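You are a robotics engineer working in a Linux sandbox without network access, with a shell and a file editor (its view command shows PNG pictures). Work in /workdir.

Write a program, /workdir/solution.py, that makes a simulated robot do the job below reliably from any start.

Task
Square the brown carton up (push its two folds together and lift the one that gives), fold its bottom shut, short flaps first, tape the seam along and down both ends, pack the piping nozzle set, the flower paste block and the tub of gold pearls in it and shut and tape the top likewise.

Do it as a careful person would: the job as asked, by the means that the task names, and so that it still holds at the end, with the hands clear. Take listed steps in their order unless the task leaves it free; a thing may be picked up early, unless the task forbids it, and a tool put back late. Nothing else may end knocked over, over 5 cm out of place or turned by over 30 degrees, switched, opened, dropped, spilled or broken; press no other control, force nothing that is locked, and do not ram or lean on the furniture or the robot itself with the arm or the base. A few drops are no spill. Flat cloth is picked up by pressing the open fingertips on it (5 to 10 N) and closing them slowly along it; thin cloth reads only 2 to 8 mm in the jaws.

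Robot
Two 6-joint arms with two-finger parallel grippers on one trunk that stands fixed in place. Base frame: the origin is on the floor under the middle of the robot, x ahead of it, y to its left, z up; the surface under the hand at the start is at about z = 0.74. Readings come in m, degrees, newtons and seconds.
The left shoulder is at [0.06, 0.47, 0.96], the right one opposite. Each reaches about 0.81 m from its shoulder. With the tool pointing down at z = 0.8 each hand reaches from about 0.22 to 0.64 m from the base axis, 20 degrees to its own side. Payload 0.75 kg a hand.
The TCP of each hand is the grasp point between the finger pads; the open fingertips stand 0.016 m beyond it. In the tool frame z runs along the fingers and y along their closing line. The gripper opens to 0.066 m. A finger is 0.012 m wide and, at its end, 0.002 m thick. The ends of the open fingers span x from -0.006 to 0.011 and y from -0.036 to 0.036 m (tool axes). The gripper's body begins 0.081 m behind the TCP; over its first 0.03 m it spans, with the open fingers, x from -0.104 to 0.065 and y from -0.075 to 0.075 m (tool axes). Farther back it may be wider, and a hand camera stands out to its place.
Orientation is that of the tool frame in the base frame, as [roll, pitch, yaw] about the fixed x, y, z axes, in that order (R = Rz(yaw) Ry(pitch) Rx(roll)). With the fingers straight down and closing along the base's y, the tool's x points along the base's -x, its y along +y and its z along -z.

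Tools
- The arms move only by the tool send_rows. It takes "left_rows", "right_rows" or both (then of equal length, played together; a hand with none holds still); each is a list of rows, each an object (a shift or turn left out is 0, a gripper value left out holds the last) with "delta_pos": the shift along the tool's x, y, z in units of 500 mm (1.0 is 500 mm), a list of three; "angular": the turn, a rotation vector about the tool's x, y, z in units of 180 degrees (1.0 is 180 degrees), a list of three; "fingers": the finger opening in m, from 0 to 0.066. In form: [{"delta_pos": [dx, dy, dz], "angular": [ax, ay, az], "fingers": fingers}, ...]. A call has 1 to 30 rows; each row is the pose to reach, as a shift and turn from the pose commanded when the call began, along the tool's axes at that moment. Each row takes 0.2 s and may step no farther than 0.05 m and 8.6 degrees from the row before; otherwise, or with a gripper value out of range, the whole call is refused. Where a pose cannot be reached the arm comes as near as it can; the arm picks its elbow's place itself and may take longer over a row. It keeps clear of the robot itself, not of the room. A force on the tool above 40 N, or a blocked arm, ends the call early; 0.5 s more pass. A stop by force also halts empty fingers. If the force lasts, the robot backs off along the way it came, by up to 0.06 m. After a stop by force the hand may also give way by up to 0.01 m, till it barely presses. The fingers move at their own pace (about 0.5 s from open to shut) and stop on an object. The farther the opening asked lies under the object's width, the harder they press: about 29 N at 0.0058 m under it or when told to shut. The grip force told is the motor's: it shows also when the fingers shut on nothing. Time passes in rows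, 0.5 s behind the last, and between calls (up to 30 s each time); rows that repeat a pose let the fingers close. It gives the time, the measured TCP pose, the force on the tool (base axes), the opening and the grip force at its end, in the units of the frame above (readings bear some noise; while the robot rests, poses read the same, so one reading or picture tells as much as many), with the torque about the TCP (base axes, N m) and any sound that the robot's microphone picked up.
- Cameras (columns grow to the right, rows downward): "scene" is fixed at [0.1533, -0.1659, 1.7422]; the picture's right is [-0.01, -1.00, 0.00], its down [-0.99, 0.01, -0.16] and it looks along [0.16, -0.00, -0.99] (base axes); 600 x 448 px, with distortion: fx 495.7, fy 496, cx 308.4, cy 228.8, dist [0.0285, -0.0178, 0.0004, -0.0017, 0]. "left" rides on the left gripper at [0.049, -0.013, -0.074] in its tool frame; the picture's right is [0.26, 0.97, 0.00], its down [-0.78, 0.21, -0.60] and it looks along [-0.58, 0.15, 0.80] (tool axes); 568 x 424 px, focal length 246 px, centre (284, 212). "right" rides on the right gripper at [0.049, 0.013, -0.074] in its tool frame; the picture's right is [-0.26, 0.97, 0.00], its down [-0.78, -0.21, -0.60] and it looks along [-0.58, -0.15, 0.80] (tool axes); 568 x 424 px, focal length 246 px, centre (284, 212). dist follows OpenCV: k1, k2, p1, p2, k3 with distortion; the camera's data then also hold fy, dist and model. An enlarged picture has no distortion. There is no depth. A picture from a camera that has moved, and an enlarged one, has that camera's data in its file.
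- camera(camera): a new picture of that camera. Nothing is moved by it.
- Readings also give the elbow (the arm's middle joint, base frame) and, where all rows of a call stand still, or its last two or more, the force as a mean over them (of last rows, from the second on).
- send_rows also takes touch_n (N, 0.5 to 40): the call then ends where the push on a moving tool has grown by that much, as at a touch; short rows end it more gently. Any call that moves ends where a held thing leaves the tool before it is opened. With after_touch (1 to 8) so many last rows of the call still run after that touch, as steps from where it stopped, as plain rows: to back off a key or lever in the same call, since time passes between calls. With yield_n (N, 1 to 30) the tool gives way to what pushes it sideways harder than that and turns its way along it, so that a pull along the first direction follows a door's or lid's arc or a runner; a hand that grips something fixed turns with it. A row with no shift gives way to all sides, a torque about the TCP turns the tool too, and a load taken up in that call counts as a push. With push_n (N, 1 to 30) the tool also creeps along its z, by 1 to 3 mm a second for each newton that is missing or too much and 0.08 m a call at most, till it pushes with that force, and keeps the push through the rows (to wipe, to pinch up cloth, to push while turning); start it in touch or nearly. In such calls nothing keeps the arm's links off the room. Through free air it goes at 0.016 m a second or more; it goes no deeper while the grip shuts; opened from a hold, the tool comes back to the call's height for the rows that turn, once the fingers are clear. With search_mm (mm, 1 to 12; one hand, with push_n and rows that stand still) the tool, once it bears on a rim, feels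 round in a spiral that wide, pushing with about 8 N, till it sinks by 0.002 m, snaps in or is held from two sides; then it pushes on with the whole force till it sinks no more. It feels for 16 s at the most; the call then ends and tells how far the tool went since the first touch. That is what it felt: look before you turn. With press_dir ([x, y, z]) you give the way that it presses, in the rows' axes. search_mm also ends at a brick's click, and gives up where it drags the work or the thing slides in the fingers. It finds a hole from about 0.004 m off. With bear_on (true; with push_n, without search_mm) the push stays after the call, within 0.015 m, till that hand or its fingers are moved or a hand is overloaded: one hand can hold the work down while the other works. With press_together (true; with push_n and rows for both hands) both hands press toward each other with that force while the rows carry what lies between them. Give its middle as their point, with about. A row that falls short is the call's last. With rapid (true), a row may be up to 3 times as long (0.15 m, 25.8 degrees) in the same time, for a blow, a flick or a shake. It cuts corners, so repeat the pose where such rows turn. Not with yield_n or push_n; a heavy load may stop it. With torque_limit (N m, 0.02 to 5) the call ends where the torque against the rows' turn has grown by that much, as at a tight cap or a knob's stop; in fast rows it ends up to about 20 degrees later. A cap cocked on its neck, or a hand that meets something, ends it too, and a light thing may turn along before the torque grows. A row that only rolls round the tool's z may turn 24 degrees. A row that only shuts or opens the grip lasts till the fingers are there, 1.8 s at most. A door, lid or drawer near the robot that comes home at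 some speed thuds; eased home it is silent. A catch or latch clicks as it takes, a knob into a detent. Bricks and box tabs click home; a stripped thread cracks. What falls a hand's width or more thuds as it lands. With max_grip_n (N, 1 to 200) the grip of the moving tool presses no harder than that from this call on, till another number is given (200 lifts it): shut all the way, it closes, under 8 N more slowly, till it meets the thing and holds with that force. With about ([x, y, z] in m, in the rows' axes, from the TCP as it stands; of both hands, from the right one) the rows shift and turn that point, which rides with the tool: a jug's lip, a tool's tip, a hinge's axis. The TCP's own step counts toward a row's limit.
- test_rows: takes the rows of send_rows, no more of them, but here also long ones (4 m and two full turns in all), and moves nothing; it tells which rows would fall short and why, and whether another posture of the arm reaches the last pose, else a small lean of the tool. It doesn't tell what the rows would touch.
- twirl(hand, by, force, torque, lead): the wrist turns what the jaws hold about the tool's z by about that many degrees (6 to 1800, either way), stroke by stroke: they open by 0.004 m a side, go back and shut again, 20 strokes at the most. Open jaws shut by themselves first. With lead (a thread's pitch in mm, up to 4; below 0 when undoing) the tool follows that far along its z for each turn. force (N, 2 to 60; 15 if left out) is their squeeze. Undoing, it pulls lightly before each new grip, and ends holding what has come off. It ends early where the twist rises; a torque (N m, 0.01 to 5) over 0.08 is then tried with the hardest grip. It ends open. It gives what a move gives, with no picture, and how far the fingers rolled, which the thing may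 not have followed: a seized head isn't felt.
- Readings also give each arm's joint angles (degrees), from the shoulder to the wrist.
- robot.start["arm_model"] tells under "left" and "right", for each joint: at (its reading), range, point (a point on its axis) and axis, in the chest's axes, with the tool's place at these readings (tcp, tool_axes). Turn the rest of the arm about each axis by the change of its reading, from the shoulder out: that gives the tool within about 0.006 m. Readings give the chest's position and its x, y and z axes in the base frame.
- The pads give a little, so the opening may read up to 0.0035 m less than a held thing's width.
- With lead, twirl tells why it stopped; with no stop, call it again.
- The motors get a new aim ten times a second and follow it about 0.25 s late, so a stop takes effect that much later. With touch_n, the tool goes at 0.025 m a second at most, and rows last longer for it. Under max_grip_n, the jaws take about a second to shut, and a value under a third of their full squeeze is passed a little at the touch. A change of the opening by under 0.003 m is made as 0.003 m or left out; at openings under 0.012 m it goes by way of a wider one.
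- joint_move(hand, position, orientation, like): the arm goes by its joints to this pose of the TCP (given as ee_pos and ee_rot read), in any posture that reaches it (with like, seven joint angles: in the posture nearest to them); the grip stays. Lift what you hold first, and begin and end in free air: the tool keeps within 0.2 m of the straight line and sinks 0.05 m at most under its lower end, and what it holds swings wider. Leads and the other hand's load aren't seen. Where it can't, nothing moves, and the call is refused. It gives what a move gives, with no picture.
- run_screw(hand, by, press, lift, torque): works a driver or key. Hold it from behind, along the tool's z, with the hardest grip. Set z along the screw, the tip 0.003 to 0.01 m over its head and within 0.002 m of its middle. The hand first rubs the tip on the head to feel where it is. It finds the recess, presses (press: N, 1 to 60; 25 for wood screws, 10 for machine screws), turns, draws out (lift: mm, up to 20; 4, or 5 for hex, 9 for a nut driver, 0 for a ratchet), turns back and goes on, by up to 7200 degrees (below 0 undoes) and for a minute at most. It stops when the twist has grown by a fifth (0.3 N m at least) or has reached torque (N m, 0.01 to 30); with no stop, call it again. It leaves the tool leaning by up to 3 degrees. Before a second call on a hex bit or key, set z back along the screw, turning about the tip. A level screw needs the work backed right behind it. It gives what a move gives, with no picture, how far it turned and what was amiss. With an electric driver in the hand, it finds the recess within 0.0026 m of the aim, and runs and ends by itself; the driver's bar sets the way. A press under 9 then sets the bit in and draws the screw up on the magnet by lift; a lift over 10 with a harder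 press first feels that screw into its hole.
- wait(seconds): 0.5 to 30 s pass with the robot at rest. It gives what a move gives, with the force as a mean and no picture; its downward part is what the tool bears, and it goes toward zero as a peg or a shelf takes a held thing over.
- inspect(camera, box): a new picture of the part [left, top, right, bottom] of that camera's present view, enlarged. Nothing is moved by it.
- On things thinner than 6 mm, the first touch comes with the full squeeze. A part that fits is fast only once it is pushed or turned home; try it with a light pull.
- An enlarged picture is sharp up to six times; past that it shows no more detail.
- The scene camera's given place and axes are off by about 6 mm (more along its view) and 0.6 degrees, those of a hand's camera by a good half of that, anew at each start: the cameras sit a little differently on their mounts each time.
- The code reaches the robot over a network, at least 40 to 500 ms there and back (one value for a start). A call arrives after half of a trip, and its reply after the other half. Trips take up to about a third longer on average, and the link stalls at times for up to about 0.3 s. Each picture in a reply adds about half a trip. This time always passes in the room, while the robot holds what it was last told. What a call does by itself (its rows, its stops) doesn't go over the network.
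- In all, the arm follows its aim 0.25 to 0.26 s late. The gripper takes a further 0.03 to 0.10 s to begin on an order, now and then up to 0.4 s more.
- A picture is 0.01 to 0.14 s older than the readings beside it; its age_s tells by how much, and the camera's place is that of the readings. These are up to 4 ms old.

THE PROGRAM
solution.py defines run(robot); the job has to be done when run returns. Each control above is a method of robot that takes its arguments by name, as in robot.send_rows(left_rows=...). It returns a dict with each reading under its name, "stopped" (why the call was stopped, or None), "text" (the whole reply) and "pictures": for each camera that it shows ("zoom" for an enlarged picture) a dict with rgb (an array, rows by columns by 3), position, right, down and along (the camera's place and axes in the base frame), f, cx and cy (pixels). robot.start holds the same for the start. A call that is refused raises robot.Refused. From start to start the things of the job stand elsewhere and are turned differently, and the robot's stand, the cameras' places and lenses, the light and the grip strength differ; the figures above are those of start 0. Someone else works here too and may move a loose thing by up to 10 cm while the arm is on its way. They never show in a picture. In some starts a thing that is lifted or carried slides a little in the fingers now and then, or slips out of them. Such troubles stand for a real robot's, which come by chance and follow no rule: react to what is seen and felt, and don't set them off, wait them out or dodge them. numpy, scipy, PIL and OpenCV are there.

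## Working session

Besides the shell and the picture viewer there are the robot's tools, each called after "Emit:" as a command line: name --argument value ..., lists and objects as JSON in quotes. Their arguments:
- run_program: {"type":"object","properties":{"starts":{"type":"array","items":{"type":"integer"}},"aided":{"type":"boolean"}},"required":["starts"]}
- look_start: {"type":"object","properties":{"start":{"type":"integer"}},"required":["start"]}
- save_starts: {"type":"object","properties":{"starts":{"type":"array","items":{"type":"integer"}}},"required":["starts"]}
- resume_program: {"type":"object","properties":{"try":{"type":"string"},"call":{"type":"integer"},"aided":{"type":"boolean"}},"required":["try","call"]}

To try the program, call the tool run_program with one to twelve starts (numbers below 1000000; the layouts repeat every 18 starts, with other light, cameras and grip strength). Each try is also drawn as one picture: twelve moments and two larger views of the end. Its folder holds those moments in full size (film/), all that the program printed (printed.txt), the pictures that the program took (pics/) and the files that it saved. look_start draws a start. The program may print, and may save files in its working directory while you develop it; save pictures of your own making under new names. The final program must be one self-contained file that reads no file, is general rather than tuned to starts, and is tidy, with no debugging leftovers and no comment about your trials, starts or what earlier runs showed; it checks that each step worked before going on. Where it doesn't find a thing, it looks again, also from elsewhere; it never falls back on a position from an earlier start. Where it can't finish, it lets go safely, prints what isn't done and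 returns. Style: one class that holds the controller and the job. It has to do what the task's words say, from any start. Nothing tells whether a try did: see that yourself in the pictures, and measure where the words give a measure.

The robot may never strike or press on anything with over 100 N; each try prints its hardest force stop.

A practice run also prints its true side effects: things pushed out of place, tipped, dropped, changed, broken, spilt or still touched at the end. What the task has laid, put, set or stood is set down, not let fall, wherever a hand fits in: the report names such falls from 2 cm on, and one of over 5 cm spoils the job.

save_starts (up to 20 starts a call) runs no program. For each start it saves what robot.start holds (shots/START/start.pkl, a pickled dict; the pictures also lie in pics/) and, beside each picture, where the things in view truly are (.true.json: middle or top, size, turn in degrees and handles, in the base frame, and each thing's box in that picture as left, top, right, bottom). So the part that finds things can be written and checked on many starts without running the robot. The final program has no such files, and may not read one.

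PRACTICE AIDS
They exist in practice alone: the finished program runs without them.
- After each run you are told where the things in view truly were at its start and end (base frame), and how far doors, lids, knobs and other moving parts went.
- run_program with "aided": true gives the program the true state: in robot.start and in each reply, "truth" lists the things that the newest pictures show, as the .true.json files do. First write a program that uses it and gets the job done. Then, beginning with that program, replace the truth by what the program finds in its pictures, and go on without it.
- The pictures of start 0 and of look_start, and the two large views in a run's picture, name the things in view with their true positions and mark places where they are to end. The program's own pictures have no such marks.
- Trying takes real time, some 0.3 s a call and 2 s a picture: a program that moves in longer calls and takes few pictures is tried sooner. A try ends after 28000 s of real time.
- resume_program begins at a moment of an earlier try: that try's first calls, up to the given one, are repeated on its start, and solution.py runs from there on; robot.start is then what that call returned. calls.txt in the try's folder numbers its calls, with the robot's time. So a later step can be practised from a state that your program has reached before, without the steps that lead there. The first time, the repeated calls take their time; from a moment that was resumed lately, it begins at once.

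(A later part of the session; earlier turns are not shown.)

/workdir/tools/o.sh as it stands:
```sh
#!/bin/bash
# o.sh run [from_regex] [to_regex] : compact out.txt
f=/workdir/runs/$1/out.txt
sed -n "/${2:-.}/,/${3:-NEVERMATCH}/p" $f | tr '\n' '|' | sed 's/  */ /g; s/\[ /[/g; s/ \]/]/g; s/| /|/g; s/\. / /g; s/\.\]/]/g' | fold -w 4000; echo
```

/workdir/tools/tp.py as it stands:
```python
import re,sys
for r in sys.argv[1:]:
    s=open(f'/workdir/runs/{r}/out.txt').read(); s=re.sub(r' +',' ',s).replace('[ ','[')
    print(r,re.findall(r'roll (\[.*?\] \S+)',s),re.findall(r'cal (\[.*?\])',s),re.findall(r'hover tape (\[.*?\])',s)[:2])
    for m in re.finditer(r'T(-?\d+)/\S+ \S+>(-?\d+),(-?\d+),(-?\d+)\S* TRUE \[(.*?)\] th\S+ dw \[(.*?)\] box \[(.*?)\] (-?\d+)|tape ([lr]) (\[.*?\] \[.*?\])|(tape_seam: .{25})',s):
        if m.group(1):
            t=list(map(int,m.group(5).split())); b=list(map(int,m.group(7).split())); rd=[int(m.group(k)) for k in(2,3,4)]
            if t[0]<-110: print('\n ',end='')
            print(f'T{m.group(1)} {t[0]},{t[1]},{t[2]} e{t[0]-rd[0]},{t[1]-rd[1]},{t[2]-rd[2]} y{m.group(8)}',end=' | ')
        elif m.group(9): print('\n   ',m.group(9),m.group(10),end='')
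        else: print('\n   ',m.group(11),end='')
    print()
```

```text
truly, parts that move: brown carton back top flap turns from 90 (shut) to 0 (open) degrees: 0 at the start, -29.2 to 90.3 on the way, 90.3 at the end; brown carton back wall turns from 90 (shut) to 0 (open) degrees: 178 at the start, 45 to 178 on the way, 87.9 at the end; brown carton front top flap turns from 90 (shut) to 0 (open) degrees: 0 at the start, -28.3 to 90.3 on the way, 90.2 at the end; brown carton left top flap turns from 90 (shut) to 0 (open) degrees: 0 at the start, 0 to 138.9 on the way, 90 at the end; brown carton left wall turns from 90 (shut) to 0 (open) degrees: 2 at the start, 2 to 135.1 on the way, 92.1 at the end; brown carton back bottom flap turns from 90 (shut) to 0 (open) degrees: 0 at the start, -22.4 to 90.3 on the way, 90 at the end; brown carton front bottom flap turns from 90 (shut) to 0 (open) degrees: 0 at the start, -10.3 to 90.3 on the way, 90 at the end; brown carton left bottom flap turns from 90 (shut) to 0 (open) degrees: 0 at the start, -0.5 to 140.2 on the way, 89.7 at the end

start 12: the program ran to its end; ended at 1049 s after 597 calls; force stops 0; side effects: none; picture: runs/061_start12/film.png
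truly, at the start (base frame, m): brown carton middle [0.346, -0.027, 0.742], turned -103.0 degrees; piping nozzle set middle [0.243, 0.197, 0.76], turned -85.0 degrees; brown carton inside top [0.302, -0.017, 0.818], turned -103.0 degrees; flower paste block middle [0.334, 0.194, 0.757], turned -75.0 degrees; tub of gold pearls middle [0.435, 0.198, 0.772], turned -106.0 degrees; brown carton left bottom flap middle [0.27, 0.021, 0.748], turned to 0.0 degrees (shut 90.0, open 0.0); brown carton left wall middle [0.352, 0.002, 0.748], turned to 2.0 degrees (shut 90.0, open 0.0); brown carton front bottom flap middle [0.259, -0.007, 0.742], turned to 0.0 degrees (shut 90.0, open 0.0); brown carton back bottom flap middle [0.225, -0.153, 0.751], turned to 0.0 degrees (shut 90.0, open 0.0); brown carton back wall middle [0.312, -0.173, 0.751], turned to 178.0 degrees (shut 90.0, open 0.0); brown carton left top flap middle [0.435, -0.017, 0.748], turned to 0.0 degrees (shut 90.0, open 0.0); brown carton front top flap middle [0.432, -0.047, 0.742], turned to 0.0 degrees (shut 90.0, open 0.0); brown carton back top flap middle [0.398, -0.193, 0.751], turned to 0.0 degrees (shut 90.0, open 0.0); carton leaflet middle [0.63, -0.135, 0.873], turned -91.0 degrees; red tape gun middle [0.349, -0.373, 0.769], turned 22.0 degrees
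truly, at the end (base frame, m): brown carton middle [0.304, -0.155, 0.792], turned 146.0 degrees
truly, parts that move: brown carton left bottom flap turns from 90 (shut) to 0 (open) degrees: 0 at the start, 0 to 130.4 on the way, 89.7 at the end; brown carton left wall turns from 90 (shut) to 0 (open) degrees: 2 at the start, 2 to 135.1 on the way, 92 at the end; brown carton front bottom flap turns from 90 (shut) to 0 (open) degrees: 0 at the start, -8.3 to 90.3 on the way, 90 at the end; brown carton back bottom flap turns from 90 (shut) to 0 (open) degrees: 0 at the start, -26.8 to 90.3 on the way, 90 at the end; brown carton back wall turns from 90 (shut) to 0 (open) degrees: 178 at the start, 45 to 178 on the way, 88 at the end; brown carton left top flap turns from 90 (shut) to 0 (open) degrees: 0 at the start, 0 to 138.9 on the way, 90 at the end; brown carton front top flap turns from 90 (shut) to 0 (open) degrees: 0 at the start, -29 to 90.3 on the way, 90.2 at the end; brown carton back top flap turns from 90 (shut) to 0 (open) degrees: 0 at the start, -29.4 to 90.3 on the way, 90.3 at the end

start 14: the program ran to its end; ended at 707 s after 323 calls; force stops 3, the hardest at 40 N; side effects: kit carton back bottom is still touched; kit carton front bottom is still touched; kit gun is still touched; picture: runs/061_start14/film.png
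truly, at the start (base frame, m): brown carton middle [0.357, -0.128, 0.742], turned -79.0 degrees; piping nozzle set middle [0.286, 0.131, 0.76], turned -15.0 degrees; brown carton inside top [0.313, -0.137, 0.818], turned -79.0 degrees; flower paste block middle [0.407, 0.136, 0.757], turned 154.0 degrees; tub of gold pearls middle [0.513, 0.115, 0.772], turned -90.0 degrees; brown carton back wall middle [0.386, -0.275, 0.751], turned to 178.0 degrees (shut 90.0, open 0.0); brown carton back bottom flap middle [0.299, -0.293, 0.751], turned to 0.0 degrees (shut 90.0, open 0.0); brown carton back top flap middle [0.473, -0.258, 0.751], turned to 0.0 degrees (shut 90.0, open 0.0); brown carton front bottom flap middle [0.27, -0.146, 0.742], turned to 0.0 degrees (shut 90.0, open 0.0); brown carton left wall middle [0.351, -0.099, 0.748], turned to 2.0 degrees (shut 90.0, open 0.0); brown carton left bottom flap middle [0.268, -0.115, 0.748], turned to 0.0 degrees (shut 90.0, open 0.0); brown carton front top flap middle [0.444, -0.111, 0.742], turned to 0.0 degrees (shut 90.0, open 0.0); brown carton left top flap middle [0.434, -0.082, 0.748], turned to 0.0 degrees (shut 90.0, open 0.0); red tape gun middle [0.374, -0.508, 0.769], turned 23.0 degrees; carton leaflet middle [0.704, -0.239, 0.873], turned -101.0 degrees
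truly, at the end (base frame, m): brown carton middle [0.313, -0.104, 0.866], turned -16.0 degrees; piping nozzle set middle [0.428, 0.352, 0.76], turned 90.0 degrees; flower paste block middle [0.518, 0.35, 0.757], turned -90.0 degrees; tub of gold pearls middle [0.509, 0.253, 0.772], turned -87.0 degrees; brown carton left bottom flap middle [0.266, -0.009, 0.913], turned to 89.6 degrees (shut 90.0, open 0.0); red tape gun middle [0.563, -0.098, 1.008], turned 168.0 degrees; brown carton back bottom flap middle [0.339, 0.009, 0.921], turned to 84.4 degrees (shut 90.0, open 0.0); brown carton left wall middle [0.229, 0.001, 0.866], turned to 92.4 degrees (shut 90.0, open 0.0); brown carton front bottom flap middle [0.324, -0.067, 0.918], turned to 88.0 degrees (shut 90.0, open 0.0); brown carton back wall middle [0.35, 0.045, 0.866], turned to 87.6 degrees (shut 90.0, open 0.0); brown carton right bottom flap middle [0.397, -0.05, 0.913], turned to 89.7 degrees (shut 90.0, open 0.0); brown carton left top flap middle [0.229, 0.001, 0.782], turned to 0.2 degrees (shut 90.0, open 0.0); brown carton back top flap middle [0.35, 0.045, 0.778], turned to 0.7 degrees (shut 90.0, open 0.0); brown carton right wall middle [0.434, -0.059, 0.866], turned to 92.4 degrees (shut 90.0, open 0.0); brown carton front top flap middle [0.313, -0.103, 0.778], turned to 1.1 degrees (shut 90.0, open 0.0); carton leaflet middle [0.765, -0.234, 0.873], turned -85.0 degrees
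truly, parts that move: brown carton back wall turns from 90 (shut) to 0 (open) degrees: 178 at the start, 45 to 178 on the way, 87.6 at the end; brown carton back bottom flap turns from 90 (shut) to 0 (open) degrees: 0 at the start, -26 to 90.3 on the way, 84.4 at the end; brown carton back top flap turns from 90 (shut) to 0 (open) degrees: 0 at the start, -1.1 to 5.5 on the way, 0.7 at the end; brown carton front bottom flap turns from 90 (shut) to 0 (open) degrees: 0 at the start, -11.2 to 90.3 on the way, 88 at the end; brown carton left wall turns from 90 (shut) to 0 (open) degrees: 2 at the start, 2 to 135 on the way, 92.4 at the end; brown carton left bottom flap turns from 90 (shut) to 0 (open) degrees: 0 at the start, 0 to 143 on the way, 89.6 at the end; brown carton front top flap turns from 90 (shut) to 0 (open) degrees: 0 at the start, -4.4 to 3.9 on the way, 1.1 at the end; brown carton left top flap turns from 90 (shut) to 0 (open) degrees: 0 at the start, 0 to 0.3 on the way, 0.2 at the end
FAIL Setback('stopped in row 3 (right hand): the force on the tool passed its limit at 40 N (the readings are from after the stop)') ['seal:1794', 'attempt:1061', 'tape_seam:1786', 'run_tape:1706', 'go:980']

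start 15: the program ran to its end; ended at 1031 s after 589 calls; force stops 0; side effects: none; picture: runs/061_start15/film.png
truly, at the start (base frame, m): brown carton middle [0.429, 0.009, 0.742], turned -82.0 degrees; piping nozzle set middle [0.338, 0.259, 0.76], turned -52.0 degrees; brown carton inside top [0.385, 0.002, 0.818], turned -82.0 degrees; flower paste block middle [0.457, 0.253, 0.757], turned 19.0 degrees; tub of gold pearls middle [0.557, 0.218, 0.772], turned -65.0 degrees; brown carton back bottom flap middle [0.363, -0.153, 0.751], turned to 0.0 degrees (shut 90.0, open 0.0); brown carton back wall middle [0.451, -0.14, 0.751], turned to 178.0 degrees (shut 90.0, open 0.0); brown carton front bottom flap middle [0.341, -0.004, 0.742], turned to 0.0 degrees (shut 90.0, open 0.0); brown carton left bottom flap middle [0.34, 0.026, 0.748], turned to 0.0 degrees (shut 90.0, open 0.0); brown carton left wall middle [0.424, 0.038, 0.748], turned to 2.0 degrees (shut 90.0, open 0.0); brown carton back top flap middle [0.539, -0.127, 0.751], turned to 0.0 degrees (shut 90.0, open 0.0); brown carton front top flap middle [0.517, 0.022, 0.742], turned to 0.0 degrees (shut 90.0, open 0.0); brown carton left top flap middle [0.508, 0.051, 0.748], turned to 0.0 degrees (shut 90.0, open 0.0); red tape gun middle [0.421, -0.368, 0.769], turned 25.0 degrees; carton leaflet middle [0.738, -0.047, 0.873], turned -94.0 degrees
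truly, at the end (base frame, m): brown carton middle [0.315, -0.142, 0.792], turned 148.0 degrees
truly, parts that move: brown carton back bottom flap turns from 90 (shut) to 0 (open) degrees: 0 at the start, -26.9 to 90.4 on the way, 90 at the end; brown carton back wall turns from 90 (shut) to 0 (open) degrees: 178 at the start, 45 to 178 on the way, 90.7 at the end; brown carton front bottom flap turns from 90 (shut) to 0 (open) degrees: 0 at the start, -8.5 to 90.4 on the way, 90 at the end; brown carton left bottom flap turns from 90 (shut) to 0 (open) degrees: 0 at the start, 0 to 144.8 on the way, 89.7 at the end; brown carton left wall turns from 90 (shut) to 0 (open) degrees: 2 at the start, 2 to 135.1 on the way, 89.3 at the end; brown carton back top flap turns from 90 (shut) to 0 (open) degrees: 0 at the start, -28.6 to 90.3 on the way, 90.3 at the end; brown carton front top flap turns from 90 (shut) to 0 (open) degrees: 0 at the start, -28.5 to 90.3 on the way, 90.1 at the end; brown carton left top flap turns from 90 (shut) to 0 (open) degrees: 0 at the start, 0 to 138.9 on the way, 90 at the end

start 16: the program ran to its end; ended at 1150 s after 641 calls; force stops 2, the hardest at 40 N; side effects: none; picture: runs/061_start16/film.png
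truly, at the start (base frame, m): piping nozzle set middle [0.307, 0.209, 0.76], turned 14.0 degrees; brown carton inside top [0.376, -0.039, 0.818], turned -143.0 degrees; flower paste block middle [0.42, 0.137, 0.757], turned 74.0 degrees; tub of gold pearls middle [0.502, 0.13, 0.772], turned -94.0 degrees; brown carton back bottom flap middle [0.229, -0.094, 0.751], turned to 0.0 degrees (shut 90.0, open 0.0); brown carton back wall middle [0.283, -0.165, 0.751], turned to 178.0 degrees (shut 90.0, open 0.0); brown carton left bottom flap middle [0.376, 0.011, 0.748], turned to 0.0 degrees (shut 90.0, open 0.0); brown carton front bottom flap middle [0.349, -0.004, 0.742], turned to 0.0 degrees (shut 90.0, open 0.0); brown carton back top flap middle [0.336, -0.236, 0.751], turned to 0.0 degrees (shut 90.0, open 0.0); brown carton left wall middle [0.427, -0.057, 0.748], turned to 2.0 degrees (shut 90.0, open 0.0); brown carton front top flap middle [0.456, -0.146, 0.742], turned to 0.0 degrees (shut 90.0, open 0.0); brown carton left top flap middle [0.478, -0.125, 0.748], turned to 0.0 degrees (shut 90.0, open 0.0)
truly, at the end (base frame, m): brown carton middle [0.298, -0.144, 0.792], turned 147.0 degrees
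truly, parts that move: brown carton back bottom flap turns from 90 (shut) to 0 (open) degrees: 0 at the start, -23.8 to 90.3 on the way, 90 at the end; brown carton back wall turns from 90 (shut) to 0 (open) degrees: 178 at the start, 45 to 178 on the way, 87.9 at the end; brown carton left bottom flap turns from 90 (shut) to 0 (open) degrees: 0 at the start, -0.3 to 143.1 on the way, 89.7 at the end; brown carton front bottom flap turns from 90 (shut) to 0 (open) degrees: 0 at the start, -10.2 to 90.3 on the way, 90 at the end; brown carton back top flap turns from 90 (shut) to 0 (open) degrees: 0 at the start, -28.1 to 90.3 on the way, 90.3 at the end; brown carton left wall turns from 90 (shut) to 0 (open) degrees: 2 at the start, 2 to 135.1 on the way, 92.1 at the end; brown carton front top flap turns from 90 (shut) to 0 (open) degrees: 0 at the start, -28.4 to 90.3 on the way, 90.2 at the end; brown carton left top flap turns from 90 (shut) to 0 (open) degrees: 0 at the start, 0 to 138.9 on the way, 90 at the end

start 17: the program ran to its end; ended at 940 s after 555 calls; force stops 0; side effects: none; picture: runs/061_start17/film.png
truly, at the start (base frame, m): brown carton middle [0.32, -0.1, 0.742], turned -90.0 degrees; piping nozzle set middle [0.23, 0.092, 0.76], turned -169.0 degrees; brown carton inside top [0.275, -0.1, 0.818], turned -90.0 degrees; flower paste block middle [0.35, 0.125, 0.757], turned -90.0 degrees; tub of gold pearls middle [0.445, 0.105, 0.772], turned -90.0 degrees; red tape gun middle [0.345, -0.495, 0.769], turned 10.0 degrees; brown carton left wall middle [0.32, -0.07, 0.748], turned to 2.0 degrees (shut 90.0, open 0.0); brown carton left top flap middle [0.405, -0.07, 0.748], turned to 0.0 degrees (shut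 90.0, open 0.0); brown carton left bottom flap middle [0.235, -0.07, 0.748], turned to 0.0 degrees (shut 90.0, open 0.0); brown carton right top flap middle [0.405, -0.28, 0.744], turned to -0.0 degrees (shut 90.0, open 0.0); brown carton front top flap middle [0.409, -0.1, 0.742], turned to 0.0 degrees (shut 90.0, open 0.0); brown carton back top flap middle [0.409, -0.25, 0.751], turned to 0.0 degrees (shut 90.0, open 0.0); brown carton front bottom flap middle [0.231, -0.1, 0.742], turned to 0.0 degrees (shut 90.0, open 0.0); brown carton back wall middle [0.32, -0.25, 0.751], turned to 178.0 degrees (shut 90.0, open 0.0); brown carton back bottom flap middle [0.231, -0.25, 0.751], turned to 0.0 degrees (shut 90.0, open 0.0); carton leaflet middle [0.64, -0.175, 0.873], turned -90.0 degrees
truly, at the end (base frame, m): brown carton middle [0.317, -0.148, 0.866], turned -21.0 degrees; piping nozzle set middle [0.411, 0.347, 0.76], turned -90.0 degrees; brown carton inside top [0.345, -0.077, 0.911], turned -21.0 degrees; flower paste block middle [0.501, 0.343, 0.757], turned -89.0 degrees; tub of gold pearls middle [0.492, 0.249, 0.772], turned -84.0 degrees; brown carton front bottom flap middle [0.331, -0.113, 0.917], turned to 89.9 degrees (shut 90.0, open 0.0); brown carton left bottom flap middle [0.279, -0.049, 0.913], turned to 90.0 degrees (shut 90.0, open 0.0); brown carton back bottom flap middle [0.353, -0.039, 0.917], turned to 90.3 degrees (shut 90.0, open 0.0); brown carton right bottom flap middle [0.406, -0.102, 0.909], turned to 96.4 degrees (shut 90.0, open 0.0); brown carton back wall middle [0.367, -0.003, 0.866], turned to 87.9 degrees (shut 90.0, open 0.0); brown carton left wall middle [0.243, -0.037, 0.866], turned to 92.1 degrees (shut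 90.0, open 0.0); brown carton right wall middle [0.442, -0.114, 0.866], turned to 92.1 degrees (shut 90.0, open 0.0); red tape gun middle [0.397, -0.519, 0.769], turned 16.0 degrees; brown carton front top flap middle [0.317, -0.148, 0.778], turned to 1.0 degrees (shut 90.0, open 0.0); brown carton left top flap middle [0.243, -0.037, 0.782], turned to -0.0 degrees (shut 90.0, open 0.0); carton leaflet middle [0.64, -0.175, 0.873], turned -90.0 degrees
truly, parts that move: brown carton left wall turns from 90 (shut) to 0 (open) degrees: 2 at the start, 2 to 135.1 on the way, 92.1 at the end; brown carton left top flap turns from 90 (shut) to 0 (open) degrees: 0 at the start, 0 to 0 on the way, -0 at the end; brown carton left bottom flap turns from 90 (shut) to 0 (open) degrees: 0 at the start, -0.2 to 133.6 on the way, 90 at the end; brown carton right top flap turns from 90 (shut) to 0 (open) degrees: -0 at the start, -0 to -0 on the way, 0 at the end; brown carton front top flap turns from 90 (shut) to 0 (open) degrees: 0 at the start, -3.3 to 4 on the way, 1 at the end; brown carton back top flap turns from 90 (shut) to 0 (open) degrees: 0 at the start, -3.6 to 3.3 on the way, 1.1 at the end; brown carton front bottom flap turns from 90 (shut) to 0 (open) degrees: 0 at the start, -10.2 to 90.4 on the way, 89.9 at the end; brown carton back wall turns from 90 (shut) to 0 (open) degrees: 178 at the start, 45 to 178 on the way, 87.9 at the end
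FAIL Setback('the tape does not cover the seam and both ends') ['attempt:1061', 'tape_seam:1788', 'check_tape:1772', 'expect:2053', 'expect:992']
```

```bash
cd /workdir
for s in 1 2 4 5 6 9 11 12 14 15 16 17; do echo "== $s: $(grep -o -E '(^|[ !])[a-z_]+: .{0,48}|STOP [0-9]+' runs/061_start$s/out.txt | tr '\n' ';' | cut -c1-600)"; done
```

```text
== 1: park: the tub of gold pearls is not in the jaws; shut: a short flap does not go in;tape_seam: the tape does not cover the seam and both ends;tape_seam: the tape does not cover the seam and both ends; tape_seam: the hand meets nothing where it should;
== 2:  can: row 1 (row 1: the arm can't take that pose from ;STOP 370;pack: stopped in row 8 (left hand): the force on the t;tape_seam: the tape does not cover the seam and both ends;tape_seam: the tape does not cover the seam and both ends;tape_seam: the tape does not cover the seam and both ends;
== 4:  shut: a short flap does not go in; shut: a short flap does not go in; shut: a short flap does not go in; shut: a short flap does not go in;
== 5:  shut: a short flap does not go in; tape_seam: the roller does not get over the far edge;tape_seam: the carton is not seen;tape_seam: the carton is not seen;
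== 6: STOP 516;tape_seam: stopped in row 3 (right hand): the force on the ;
== 9:  shut: a short flap does not go in;
== 11:  shut: a short flap does not go in;
== 12: 
== 14:  shut: a short flap does not go in;STOP 259;tape_seam: stopped in row 4 (right hand): the force on the ;STOP 262; can: row 20 (row 20: joint 6 at its end (1 is at the ; can: row 5 (row 5: the arm is stretched; short by 0.0; can: row 1 (row 1: the arm is stretched; short by 0.0; can: row 1 (row 1: the arm is stretched; short by 0.0;tape_seam: the tape gun's handle is not in the jaws;STOP 323;tape_seam: stopped in row 3 (right hand): the force on the ;
== 15: 
== 16:  shut: a short flap does not go in;STOP 256;tape_seam: stopped in row 4 (right hand): the force on the ;STOP 259;
== 17:  can: row 25 (row 25: joint 6 at its end (1 is at the ;STOP 43;park: stopped in row 5 (left hand): the held thing lef;tape_seam: the tape does not cover the seam and both ends;tape_seam: the tape does not cover the seam and both ends;tape_seam: the tape does not cover the seam and both ends;
```

```bash
cd /workdir && python3 tools/tp.py 061_start{1,2,5,17} | cut -c1-230
```

```text
061_start1 ['[-3 -11] 1.6', '[17 10] 0.7', '[-3 -19] 1.7'] ['[2. -0. 0.]'] ['[0 -3 0]', '[0 -2 -1]']

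 T15 -119,-2,4 e7,-1,3 y-1 | T9 -49,-3,64 e5,-8,0 y-1 | T-55 15,-10,64 e-13,-12,19 y-1 | T-55 126,-30,-6 e23,-35,-17 y-1 | T-55 126,-42,-33 e27,-41,-19 y-1 | 
    l [4 4 5 4 0 0 0 0 0] [0 0 0 0 0 0 0 0]
    r [6 6 6 6 6 6 1 0 -1] [-1 10 10 9 7 6 0 0]
    tape_seam: the tape does not cover tT15 -106,40,62 e2,50,31 y-3 | T9 -54,48,69 e-3,46,20 y-3 | T-55 26,42,64 e3,41,22 y-3 | T-55 124,39,20 e20,34,1 y-2 | T-55 123,37,-6 e20,34,2 y-2 | 
    l [4 5 5 4 0 0 0 0 0] [0 0 0 0 0 0 0 0]
    r [6 6 6 6 6 6 1 0 -1] [0 11 11 9 8 7 0 0]
    tape_seam: the tape does not cover t
 T15 -124,-32,-12 e-19,-15,-3 y-1 | T9 -39,2,72 e-5,-1,-2 y-4 | T-55 4,-12,66 e-25,-16,20 y-4 | 
    tape_seam: the hand meets nothing wh
061_start2 ['[2 -2] 1.0', '[5 -11] 1.0', '[5 -9] 0.9', '[9 -10] 0.9'] ['[-3. -1. 0.]'] ['[-6 0 1]', '[-4 -3 0]']

 T26 -120,0,2 e5,2,0 y1 | T20 -64,-5,65 e12,-2,4 y1 | T-55 11,3,62 e-13,0,11 y1 | T-55 124,0,13 e0,-2,-7 y1 | T-55 124,-2,-12 e2,-3,-6 y1 | 
    l [5 5 5 5 5 5 5 4 4] [15 11 10 10 10 8 6 5]
    r [7 7 7 7 7 7 7 7 7] [21 22 22 24 23 22 0 0]
 T22 -120,7,4 e-4,8,4 y0 | T16 -62,0,64 e4,1,6 y1 | T-55 8,-1,62 e-17,-2,26 y1 | T-55 124,-10,9 e3,-13,6 y1 | T-55 122,-11,-16 e2,-12,7 y1 | 
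    l [5 5 5 5 6 6 5 5 5] [4 0 0 0 1 3 3 3]
    r [7 7 8 8 8 8 8 8 8] [23 25 25 24 25 26 26 24]
    tape_seam: the tape does not cover t
 T18 -120,5,11 e0,7,9 y0 | T12 -54,-9,65 e5,-7,10 y0 | T-55 10,-6,64 e-18,-9,26 y0 | T-55 123,-8,9 e2,-12,4 y0 | T-55 121,-11,-14 e1,-13,3 y0 | 
    l [5 5 5 5 6 6 6 5 5] [0 0 0 1 0 2 1 0]
    r [7 7 7 8 8 8 8 8 8] [25 22 24 24 27 27 25 24]
    tape_seam: the tape does not cover t
 T15 -119,-9,13 e3,-5,11 y0 | T9 -65,-12,64 e2,-12,9 y0 | T-55 5,-9,64 e-21,-12,25 y0 | T-55 124,-27,9 e3,-31,1 y0 | T-55 125,-31,-18 e5,-31,-1 y0 | 
    l [5 5 5 5 5 6 6 5 5] [0 0 0 0 1 2 1 0]
    r [7 7 7 7 8 8 8 8 8] [22 23 23 22 24 21 23 22]
    tape_seam: the tape does not cover t
061_start5 ['[3 -9] 1.2'] ['[-1. -3. -1.]'] ['[-8 -3 0]', '[-3 -8 -1]']

 T15 -121,9,15 e-42,14,6 y1 | 
 T15 -116,-6,41 e-46,20,0 y0 | T9 -46,9,64 e-33,4,5 y0 | T-55 -31,10,63 e-56,9,10 y0 | 
    tape_seam: the roller does not get o
061_start17 ['[3 -7] 1.7', '[1 -10] 1.8', '[2 -8] 1.7'] ['[11. -1. -0.]'] ['[8 0 0]', '[11 -3 -1]']

 T15 -120,-2,4 e5,-1,3 y0 | T9 -53,-6,64 e9,-4,4 y0 | T-55 13,1,64 e-13,-1,16 y0 | T-55 124,-9,11 e9,-13,-6 y1 | T-55 124,-15,-15 e9,-15,-6 y1 | 
    l [6 6 6 6 6 6 6 6 5] [14 14 13 13 14 13 6 0]
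    r [7 7 7 8 8 8 8 0 0] [0 0 15 14 13 12 11 0]
    tape_seam: the tape does not cover t
 T15 -120,-6,1 e12,-4,2 y1 | T9 -55,-12,73 e9,-5,-1 y1 | T-55 13,-3,64 e-15,-6,15 y1 | T-55 126,-28,4 e14,-30,-13 y1 | T-55 125,-31,-20 e14,-32,-13 y1 | 
    l [5 6 6 6 6 6 6 6 5] [15 13 14 13 14 13 5 0]
    r [7 7 7 7 8 8 8 0 0] [0 0 14 13 12 12 11 1]
    tape_seam: the tape does not cover t
 T15 -121,-7,7 e4,-5,6 y1 | T9 -56,-6,65 e6,-5,5 y1 | T-55 14,1,64 e-13,-2,17 y1 | T-55 124,-16,12 e1,-18,0 y1 | T-55 124,-19,-13 e6,-19,-3 y1 | 
    l [5 6 6 6 6 6 6 5 5] [15 13 13 11 13 13 3 0]
    r [7 7 7 8 8 8 8 0 0] [0 0 15 15 13 13 12 1]
    tape_seam: the tape does not cover t
```

```bash
cd /workdir && for s in 1 4 5 9 11 14 16; do echo "== $s"; grep -B1 "short flap does not" runs/061_start$s/out.txt | head -2 | sed 's/  */ /g; s/\[ /[/g' | cut -c1-260; done
```

```text
== 1
167 box [345 -75] g50 err [7 5 -5] 0.9 sh86/88 [0 22 -5 0] s0.81 BB-5 LB22
20/r59/d0/l2 34/r59/d-3/l2 41/r59/d-8/l7 47/r59/d-10/l15 52/r59/d-11/l23 56/r59/d-13/l33 59/r59/d-14/l44 shut: a short flap does not go in
== 4
152 box [342 -68] g50 err [10 9 -7] 0.5 sh86/86 [0 22 -5 0] s0.85 BB-6 LB21
20/r59/d0/l1 34/r59/d-2/l1 40/r58/d-8/l8 44/r58/d-12/l17 48/r58/d-13/l25 53/r57/d-16/l33 shut: a short flap does not go in
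== 5
136 box [327 -83] g46 err [-1 -6 -4] -2.1 sh88/88 [0 22 -5 0] s0.84 BB-4 FB-3 LB21
20/r58/d-1/l2 32/r58/d-3/l3 38/r57/d-9/l6 45/r57/d-11/l13 50/r56/d-13/l19 55/r56/d-15/l27 shut: a short flap does not go in
== 9
151 box [336 -69] g52 err [0 5 -1] 0.5 sh86/86 [0 22 -5 0] s0.85 BB-7 FB-4 LB21
21/r59/d0/l2 33/r61/d-1/l2 40/r58/d-8/l7 46/r58/d-11/l14 51/r57/d-13/l22 55/r57/d-16/l31 shut: a short flap does not go in
== 11
152 box [336 -73] g47 err [3 6 -5] 0.0 sh88/88 [0 22 -5 0] s0.83 BB-5 LB22
20/r59/d0/l2 34/r59/d-1/l2 42/r59/d-7/l6 47/r58/d-10/l14 52/r58/d-12/l22 56/r58/d-14/l33 shut: a short flap does not go in
== 14
151 box [341 -71] g52 err [-4 3 -6] 0.5 sh84/86 [0 22 -5 0] s0.66 BB-7 LB22
21/r58/d-0/l3 33/r58/d-3/l3 40/r56/d-8/l7 46/r56/d-12/l13 50/r56/d-15/l20 54/r56/d-16/l28 59/r56/d-18/l35 101/r65/d0/l7 105/r83/d33/l7 100/r75/d39/l20 99/r72/d38/l31 shut: a short flap does not go in
== 16
150 box [341 -69] g51 err [9 4 -4] 0.7 sh84/86 [0 22 -5 0] s0.78 BB-6 LB22
20/r57/d0/l3 34/r59/d-3/l3 38/r59/d-8/l8 44/r60/d-10/l15 49/r58/d-13/l23 53/r58/d-15/l32 shut: a short flap does not go in
```

```bash
cd /workdir && for s in 2 6 12 15 17; do echo "== $s $(sed 's/  */ /g; s/\[ /[/g' runs/061_start$s/out.txt | grep -o -E 'box \[[-0-9 ]+\] g[0-9]+|MARK [0-9a-z]+|T[0-9]+/5.5' | sed 's/box //; s/MARK /\n /' | tr '\n' ' ' | cut -c1-520)"; done; tools/o.sh 061_start17 'MARK 2 ' 'tape r' | cut -c1-3200
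```

```text
== 2   1   1tube [336 -79] g46   2 [336 -79] g46 [337 -81] g47 [336 -85] g45 [335 -86] g44 [335 -82] g44 [337 -82] g44 [352 -90] g59   2shut [352 -88] g59 T26/5.5 [357 -89] g62 [357 -89] g62   3 [357 -89] g62 [337 -9] g89 [330 -4] g89   4 [329 -4] g89 [331 51] g49 [333 49] g49 [332 49] g49 [331 47] g49 [329 47] g49   5 [329 46] g49 [348 -76] g47 [345 -79] g45 [342 -75] g49 [340 -68] g49 [339 -69] g48 [356 -73] g62   5shut [358 -67] g67 T22/5.5 [363 -66] g68 [362 -66] g68 [362 -66] g68 [362 -68] g68 T18/5.5 [359 -64] g68
== 6   1   1tube [337 -78] g48   2 [337 -79] g48 [339 -78] g50 [339 -77] g50 [335 -74] g49 [338 -73] g50 [342 -73] g51 [358 -80] g64   2shut [358 -82] g64 T15/5.5 [360 -81] g65 [360 -81] g65   3 [360 -81] g65 [342 -7] g89   4 [330 52] g49 [330 52] g49 [330 52] g49 [330 52] g49   5 [330 52] g49 [351 -75] g48 [350 -75] g48 [343 -70] g50 [342 -69] g50 [348 -67] g51 [354 -71] g61   5shut [354 -71] g61 T30/5.5 [354 -71] g61 T26/5.5 [370 -66] g69 [371 -66] g69   6   7 
== 12   1   1tube [337 -78] g46   2 [337 -78] g46 [340 -78] g47 [346 -77] g47 [343 -78] g47 [344 -78] g47 [358 -79] g47 [376 -89] g56   2shut [379 -85] g57 T30/5.5 [380 -85] g60 [380 -85] g60   3 [380 -85] g60 [345 -5] g86 [342 0] g87   4 [342 0] g87 [333 56] g49 [333 56] g49 [333 56] g50 [332 56] g50   5 [332 56] g49 [329 -91] g42 [331 -90] g43 [325 -87] g44 [326 -87] g44 [326 -88] g44 [344 -90] g54   5shut [343 -91] g55 T30/5.5 [344 -88] g56 [344 -88] g56   6   7 
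== 15   1   1tube [335 -80] g49   2 [335 -80] g49 [340 -75] g53 [340 -75] g55 [331 -75] g53 [331 -76] g54 [336 -77] g53 [347 -89] g66   2shut [349 -87] g66 T15/5.5 [353 -85] g68 [353 -85] g68   3 [353 -85] g68 [341 -9] g88 [334 -10] g87   4 [334 -10] g87 [332 51] g49 [332 51] g49 [332 51] g49 [331 51] g49   5 [331 51] g49 [347 -78] g48 [345 -80] g47 [340 -79] g49 [338 -80] g50 [340 -77] g50 [348 -76] g58   5shut [348 -76] g58 T30/5.5 [350 -76] g58 [349 -76] g58   6   7 
== 17   1   1tube [331 -79] g47   2 [331 -79] g47 [330 -73] g49 [329 -72] g50 [327 -67] g50 [327 -67] g49 [336 -67] g51 [350 -74] g66   2shut [347 -74] g66 T15/5.5 [351 -74] g68 [351 -74] g68 [351 -74] g68 [351 -74] g66 T15/5.5 [353 -74] g69 [353 -74] g69 [353 -74] g69 [354 -73] g68 T15/5.5 [352 -75] g68 [352 -75] g69 
MARK 2 148 t294|150 box [331 -79] g47 err [12 2 0] -0.1 sh87/87 [0 0 -5 0] s0.85 BB-6|152 conf [-1 0 0] 0.81 0.86|160 box [330 -73] g49 err [11 1 0] -0.1 sh86/87 [0 22 -5 0] s0.88 BB-6 LB21|162 conf [0 0 0] 0.97 0.97|167 box [329 -72] g50 err [12 1 -2] -0.0 sh87/87 [0 22 -5 0] s0.92 BB-6 FB-4 LB21|21/r59/d0/l2 35/r60/d-2/l1 43/r59/d-5/l7 50/r59/d-9/l14 56/r59/d-10/l22 59/r59/d-12/l33 81/r57/d-9/l26 114/r71/d14/l7 116/r59/d18/l8 120/r53/d16/l15 136/r51/d10/l15 139/r48/d9/l21 139/r44/d10/l29 185 box [327 -67] g50 err [13 4 -1] -0.0 sh87/87 [0 82 -5 0] s0.84 BB-6 FB-4 LB80|187 conf [-1 -2 0] 0.81 0.81|194 box [327 -67] g49 err [11 1 0] -0.3 sh89/89 [0 82 -5 0] s0.84 BB-7 LB80|-3/r61/d0/l2 6/r60/d-0/l9 13/r59/d-0/l18 27/r58/d-1/l20 41/r59/d-1/l18 56/r59/d-1/l14 70/r59/d-2/l8 87/r57/d-1/l3 103/r54/d-1/l4 114/r52/d-1/l10 122/r51/d-1/l19 132/r50/d1/l24 139/r49/d2/l31 172/r46/d3/l16 213 box [336 -67] g51 err [12 2 -2] -0.1 sh92/92 [0 82 -5 103] s0.82 BB-7 LB80 RB98|-4/r58/d-1/l3 4/r60/d-8/l4 11/r58/d-13/l4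 19/r57/d-15/l5 32/r57/d-13/l6 46/r57/d-8/l2 61/r54/d-2/l11 75/r50/d-2/l12 90/r49/d-4/l9 -7/r52/d0/l1 -2/r51/d0/l11 17/r51/d0/l9 27/r54/d0/l13 35/r50/d-0/l18 40/r44/d-0/l26 49/r44/d-1/l32 56/r45/d-1/l35 66/r46/d-1/l34 82/r49/d-0/l22 91/r49/d-0/l22 238 box [350 -74] g66 err [12 2 -1] -1.0 sh90/89 [90 90 90 90] s0.98 BB90 FB90 LB90 RB97|MARK 2shut 239 t464|241 box [347 -74] g66 err [10 1 0] 0.1 sh93/92 [90 90 90 90] s0.98 BB90 FB90 LB90 RB97|244 hover tape [11 -3 -1] 2.0|250 held [1 17 1] [-4 2 -63] 2.2|251 held [1 1 -0] [-2 2 1] 2.1|258 felt 13 |259 T15/3/0 -124,4>-119,-2,7o21.8 |260 T15/4.5/0 -124,4>-122,-2,3o22.4 !rip |261 T15/5.5/0 -124,4>-125,-1,1o23.4 TRUE [-120 -2 4] th13 dw [-2 0 -1] box [9 -6 1] 0 !rip -124,18>-128,-4,17o23.8 -124,26>-124,-1,26o25.1 -124,34>-122,-1,34o25.7 |266 T15/3.5/0 -124,42>-121,0,42o25.7 -124,50>-120,2,54o25.7 -124,58>-69,6,83o21.8 276 felt 21 !snap, rip |277 T12/1.5/5 -81,62>-75,-2,62o21.8 !rip |278 T9/2/8 -71,62>-62,-2,60o22.1 TRUE [-53 -6 64] th11 dw [-1 -1 -2] box [9 -6 0] 0 !rip |280 T8/1.5/8 -40,60>-35,-2,59o22.1 |281 T8/0/8 -40,59>-37,-2,58 !rip |284 T-12/0.5/7.5 -25,59>-22,-1,61o22.1 |285 T-34/0.5/7.5 -12,61>-3,1,59o22.1 !rip |286 T-55/0.5/7.5 0,59>7,2,49o23.1 287 roll [3 -7] 1.7 !rip |288 T-55/0.5/7 25,49>26,2,48o23.4 TRUE [13 1 64] th-61 dw [-1 -3 6] box [10 -11 0] 0 !rip 45,48>47,2,46o23.4 !rip 65,46>66,0,43o24.1 |292 T-55/0/5.5 80,43>78,0,43 !rip 92,43>89,2,43 98,43>96,1,43 !rip 104,43>103,1,43 110,43>109,1,43 116,39>114,1,41 122,33>120,2,37 128,27>144,-4,10 |300 T-55/0/0 144,19>147,-2,16 314 felt 39 !rip |315 T-55/-3/0 107,17>126,0,6o24.1 !rip |316 T-55/-3.2/0 107,17>115,4,17o26.4 TRUE [124 -9 11] th-50 dw [14 -9 -2] box [9 -10 0] 1 !rip |318 T-55/-3/0 107,7>115,1,10o26.4 |319 T-55/-3/0 107,-3>115,0,-1o26.4 |320 T-55/-3/0 107,-13>115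,0,-9o26.4 TRUE [124 -15 -15] th-52 dw [14 -10 -2] box [8 -10 0] 1 |322 T-55/-3/0 107,-23>115,0,-19o26.4 !snap |323 T-45/-4/0 107,-23>114,2,-18o26.7 328 held [-4 -6 1] [11 5 24] 1.6|334 box [351 -74] g68 err [10 0 0] -0.2 sh93/92 [90 90 90 90] s1.00 BB90 FB90 LB90 RB97|336 tape l [6 6 6 6 6 6 6 6 5] [14 14 13 13 14 13 6 0]|338 tape r [7 7 7 8 8 8 8 0 0] [0 0 15 14 13 12 11 0]|
```

```bash
cd /workdir && tools/o.sh 061_start1 'MARK 2shut' 'tape l' | cut -c1-1700; python3 tools/tp.py 061_start{6,9,11,12,15,16} | cut -c1-200
```

```text
MARK 2shut 261 t532|263 box [411 -136] g65 err [3 -1 -1] -0.2 sh92/92 [90 90 90 90] s0.94 BB90 FB90 LB90 RB90|265 hover tape [0 -2 -1] 2.0|271 held [0 15 0] [1 3 -50] 2.2|272 held [-2 -1 0] [-1 2 5] 2.1|280 felt 12 |281 T15/3/0 -124,4>-123,-1,4o22.1 !rip |282 T15/4.5/0 -124,4>-122,-1,4o22.8 |283 T15/5.5/0 -124,4>-126,-1,1o23.8 TRUE [-119 -2 4] th14 dw [-2 0 -2] box [3 -3 1] -1 !rip -124,18>-121,-3,17o24.8 -124,26>-115,-5,29o25.7 -124,34>-114,-7,37o25.7 |288 T15/3.5/0 -124,42>-114,-6,41o25.7 -124,50>-113,-7,49o25.7 -124,58>-109,-6,62o25.7 -124,66>-53,0,87o21.8 299 felt 22 !snap, rip |300 T12/1.5/5 -72,66>-67,10,65o21.8 !rip |301 T9/2/8 -63,65>-54,5,64o21.8 TRUE [-49 -3 64] th12 dw [1 -2 -2] box [4 -1 0] -1 !rip |303 T8/1.5/8 -40,64>-36,3,63o22.1 |304 T8/0/8 -40,63>-42,2,61 !rip |307 T-12/0.5/7.5 -25,63>-22,2,65o21.8 |308 T-34/0.5/7.5 -12,65>-7,2,64o22.1 |309 T-55/0.5/7.5 0,64>5,3,52o23.4 310 roll [-3 -11] 1.6 !rip |311 T-55/0.5/7 25,52>28,2,45o24.1 TRUE [15 -10 64] th-62 dw [-5 -6 8] box [3 -5 0] -1 !rip 45,45>47,2,42o24.4 65,42>69,0,37o25.1 |315 T-55/0/5.5 80,37>76,-1,36 92,37>90,1,35 98,37>96,1,36 104,37>102,0,36 110,37>110,0,36 116,33>113,0,35 122,27>118,1,31 !snap 128,21>147,-1,2 |323 T-55/0/0 147,13>149,-1,11 340 felt 51 |341 T-55/-3/0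 98,11>111,1,3o25.1 |342 T-55/-3/0 98,11>103,5,11o26.4 TRUE [126 -30 -6] th-47 dw [16 -16 -4] box [3 -5 0] -1 |344 T-55/-3/0 98,1>100,5,6o27.1 |345 T-55/-3/0 98,-9>100,3,-4o27.1 |346 T-55/-3/0 98,-19>99,-1,-14o27.1 TRUE [126 -42 -33] th-48 dw [17 -18 -5] box [3 -5 0] -1 |348 T-55/-3/0 98,-29>98,1,-23o27.1 |349 T-45/-4/0 98,-29>94,-2,-21o27.1 |350 T-38/-4/0 98,-29>89,-1,-22o25.1 |351 T-31/-4/0 98,-29>91,1,-21o25.4 |352 T-24/-4/0 98,-29>90
061_start6 ['[-2 -1] 1.3', '[4 -1] 1.3'] ['[-11. -7. -1.]'] ['[-13 -9 -1]', '[-13 -8 -2]']

 T15 -120,-1,2 e9,1,3 y1 | T9 -59,-1,65 e8,1,2 y0 | T-55 13,3,64 e-11,1,13 y0 | T-55 122,-1,15 e-4,-2,0 y0 | T-55 121,0,-6 e-3,-1,-2 y1 | 
    l [5 5 5 5 5 5 5 4 4] [15 15 14 15 14 16 14 0]
    r [6 6 6 6 7 7 7 7 7] [17 17 19 23 25 26 22 0]
 T30 -120,-5,2 e7,-1,0 y1 | 
    tape_seam: stopped in row 3 (right h
 T26 -119,-2,11 e4,1,9 y1 | T20 -56,-1,64 e13,0,12 y1 | T-55 15,-5,63 e-10,-7,18 y1 | T-55 122,1,15 e1,-1,5 y1 | T-55 123,0,-7 e5,-1,2 y2 | 
    l [4 5 5 5 5 5 5 5 5] [13 12 9 7 1 0 2 2]
    r [6 6 7 7 7 7 7 7 7] [28 28 29 28 30 30 30 25]
061_start9 ['[0 3] 1.5', '[0 -1] 1.6'] ['[-1. 2. 0.]'] ['[1 2 1]', '[1 0 1]']

 T18 -119,-2,9 e2,0,3 y-1 | T12 -58,-4,64 e6,-3,3 y-1 | T-55 14,-1,64 e-11,-2,14 y-1 | T-55 122,-4,19 e6,-6,-6 y-1 | T-55 122,-14,-5 e1,-16,0 y-1 | 
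    l [5 5 5 5 5 5 5 5 5] [16 15 12 9 8 7 7 0]
    r [6 7 7 7 7 7 7 7 7] [26 25 22 19 17 15 14 0]
 T30 -120,-3,11 e1,1,5 y0 | T24 -60,-6,64 e11,-6,9 y0 | T-55 19,-4,63 e-8,-5,14 y0 | T-55 120,-13,11 e2,-15,-1 y0 | T-55 123,-18,-14 e5,-19,-2 y0 | 
    l [4 5 5 5 5 5 5 5 5] [6 4 2 0 2 3 3 0]
    r [7 7 7 7 7 7 7 7 7] [19 24 23 23 24 24 24 22]
061_start11 ['[5 -4] 1.5', '[1 -7] 1.7'] ['[-4. 0. -0.]'] ['[-7 -2 -1]', '[-6 -4 -1]']

 T15 -119,-2,9 e4,1,3 y0 | T9 -64,-6,65 e6,-2,4 y0 | T-55 16,-3,63 e-9,-4,10 y0 | T-55 122,3,21 e3,1,-4 y0 | T-55 124,3,-6 e4,1,-4 y0 | 
    l [5 5 5 5 6 6 6 5 5] [14 15 13 13 12 12 14 0]
    r [7 7 7 7 7 7 7 7 7] [19 22 25 26 28 26 3 0]
 T30 -118,-7,9 e1,-3,1 y0 | T24 -72,-1,64 e6,1,4 y0 | T-55 16,-1,62 e-11,-5,15 y0 | T-55 122,-1,17 e5,-2,-2 y0 | T-55 120,1,-5 e3,1,0 y1 | 
    l [5 5 5 6 6 6 6 6 6] [4 3 3 3 2 0 2 1]
    r [7 7 7 8 8 8 8 8 8] [21 22 23 24 26 26 24 24]
061_start12 ['[3 -5] 0.9', '[0 -5] 1.0'] ['[-3. 3. -0.]'] ['[-5 2 0]', '[-3 0 0]']

 T30 -119,-3,9 e3,0,5 y0 | T24 -62,0,64 e8,3,8 y0 | T-55 16,3,62 e-9,2,4 y1 | T-55 121,7,20 e2,5,-9 y1 | T-55 121,0,-10 e2,0,-8 y1 | 
    l [3 4 4 4 4 4 4 4 4] [19 17 15 15 13 12 10 0]
    r [4 4 5 5 5 5 5 5 5] [16 17 17 16 13 11 0 0]
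 T30 -120,-2,9 e3,0,3 y0 | T24 -65,7,64 e9,7,6 y0 | T-55 19,-2,64 e-9,-4,12 y0 | T-55 122,-3,21 e6,-7,-2 y0 | T-55 121,-7,-6 e7,-5,-2 y0 | 
    l [4 4 4 4 4 4 4 4 4] [7 5 3 1 2 0 0 0]
    r [5 5 5 5 5 5 5 5 5] [13 16 19 21 22 24 24 24]
061_start15 ['[-1 2] 1.4', '[0 -2] 1.4'] ['[-5. -1. 0.]'] ['[-4 -1 -1]', '[-2 -1 -1]']
T9 -61,4,65 e10,6,5 y0 | T-55 18,3,64 e-7,-1,11 y1 | T-55 121,-1,22 e11,-1,-7 y1 | T-55 120,-3,-2 e10,-3,-4 y1 | 
    l [4 5 5 5 5 5 4 4 4] [16 16 16 16 16 16 16 0]
    r [5 5 5 6 6 6 6 6 6] [13 13 15 17 18 22 5 0]
 T30 -120,1,10 e1,3,4 y0 | T24 -63,1,65 e10,2,10 y0 | T-55 19,2,63 e-9,-1,16 y0 | T-55 120,2,24 e7,1,2 y0 | T-55 121,1,-3 e7,1,-1 y0 | 
    l [5 5 5 5 5 5 5 5 5] [16 13 14 11 7 4 2 2]
    r [6 6 6 6 6 6 7 6 6] [22 22 21 22 24 24 23 18]
061_start16 ['[2 -5] 1.3', '[10 -3] 1.4'] ['[5. 2. 0.]'] ['[-1 -2 0]', '[0 -1 0]']

    tape_seam: stopped in row 4 (right h
 T15 -120,2,10 e1,6,4 y0 | T9 -56,4,64 e7,6,7 y0 | T-55 15,5,64 e-10,2,11 y0 | T-55 121,5,19 e6,4,-8 y0 | T-55 121,4,-5 e10,5,-8 y2 | 
    l [3 4 4 4 4 4 4 4 4] [17 17 16 13 13 14 11 0]
    r [5 5 5 5 5 5 5 5 5] [20 18 15 12 11 9 1 0]
 T30 -120,0,21 e5,2,14 y0 | T24 -71,1,64 e10,2,16 y0 | T-55 15,0,63 e-8,-3,16 y0 | T-55 120,-4,21 e7,-4,-1 y0 | T-55 120,-5,-4 e5,-6,0 y0 | 
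    l [4 4 4 4 5 5 5 5 4] [7 5 2 1 2 2 3 1]
    r [6 6 6 6 6 6 6 6 6] [25 25 25 26 5 24 28 26]
```

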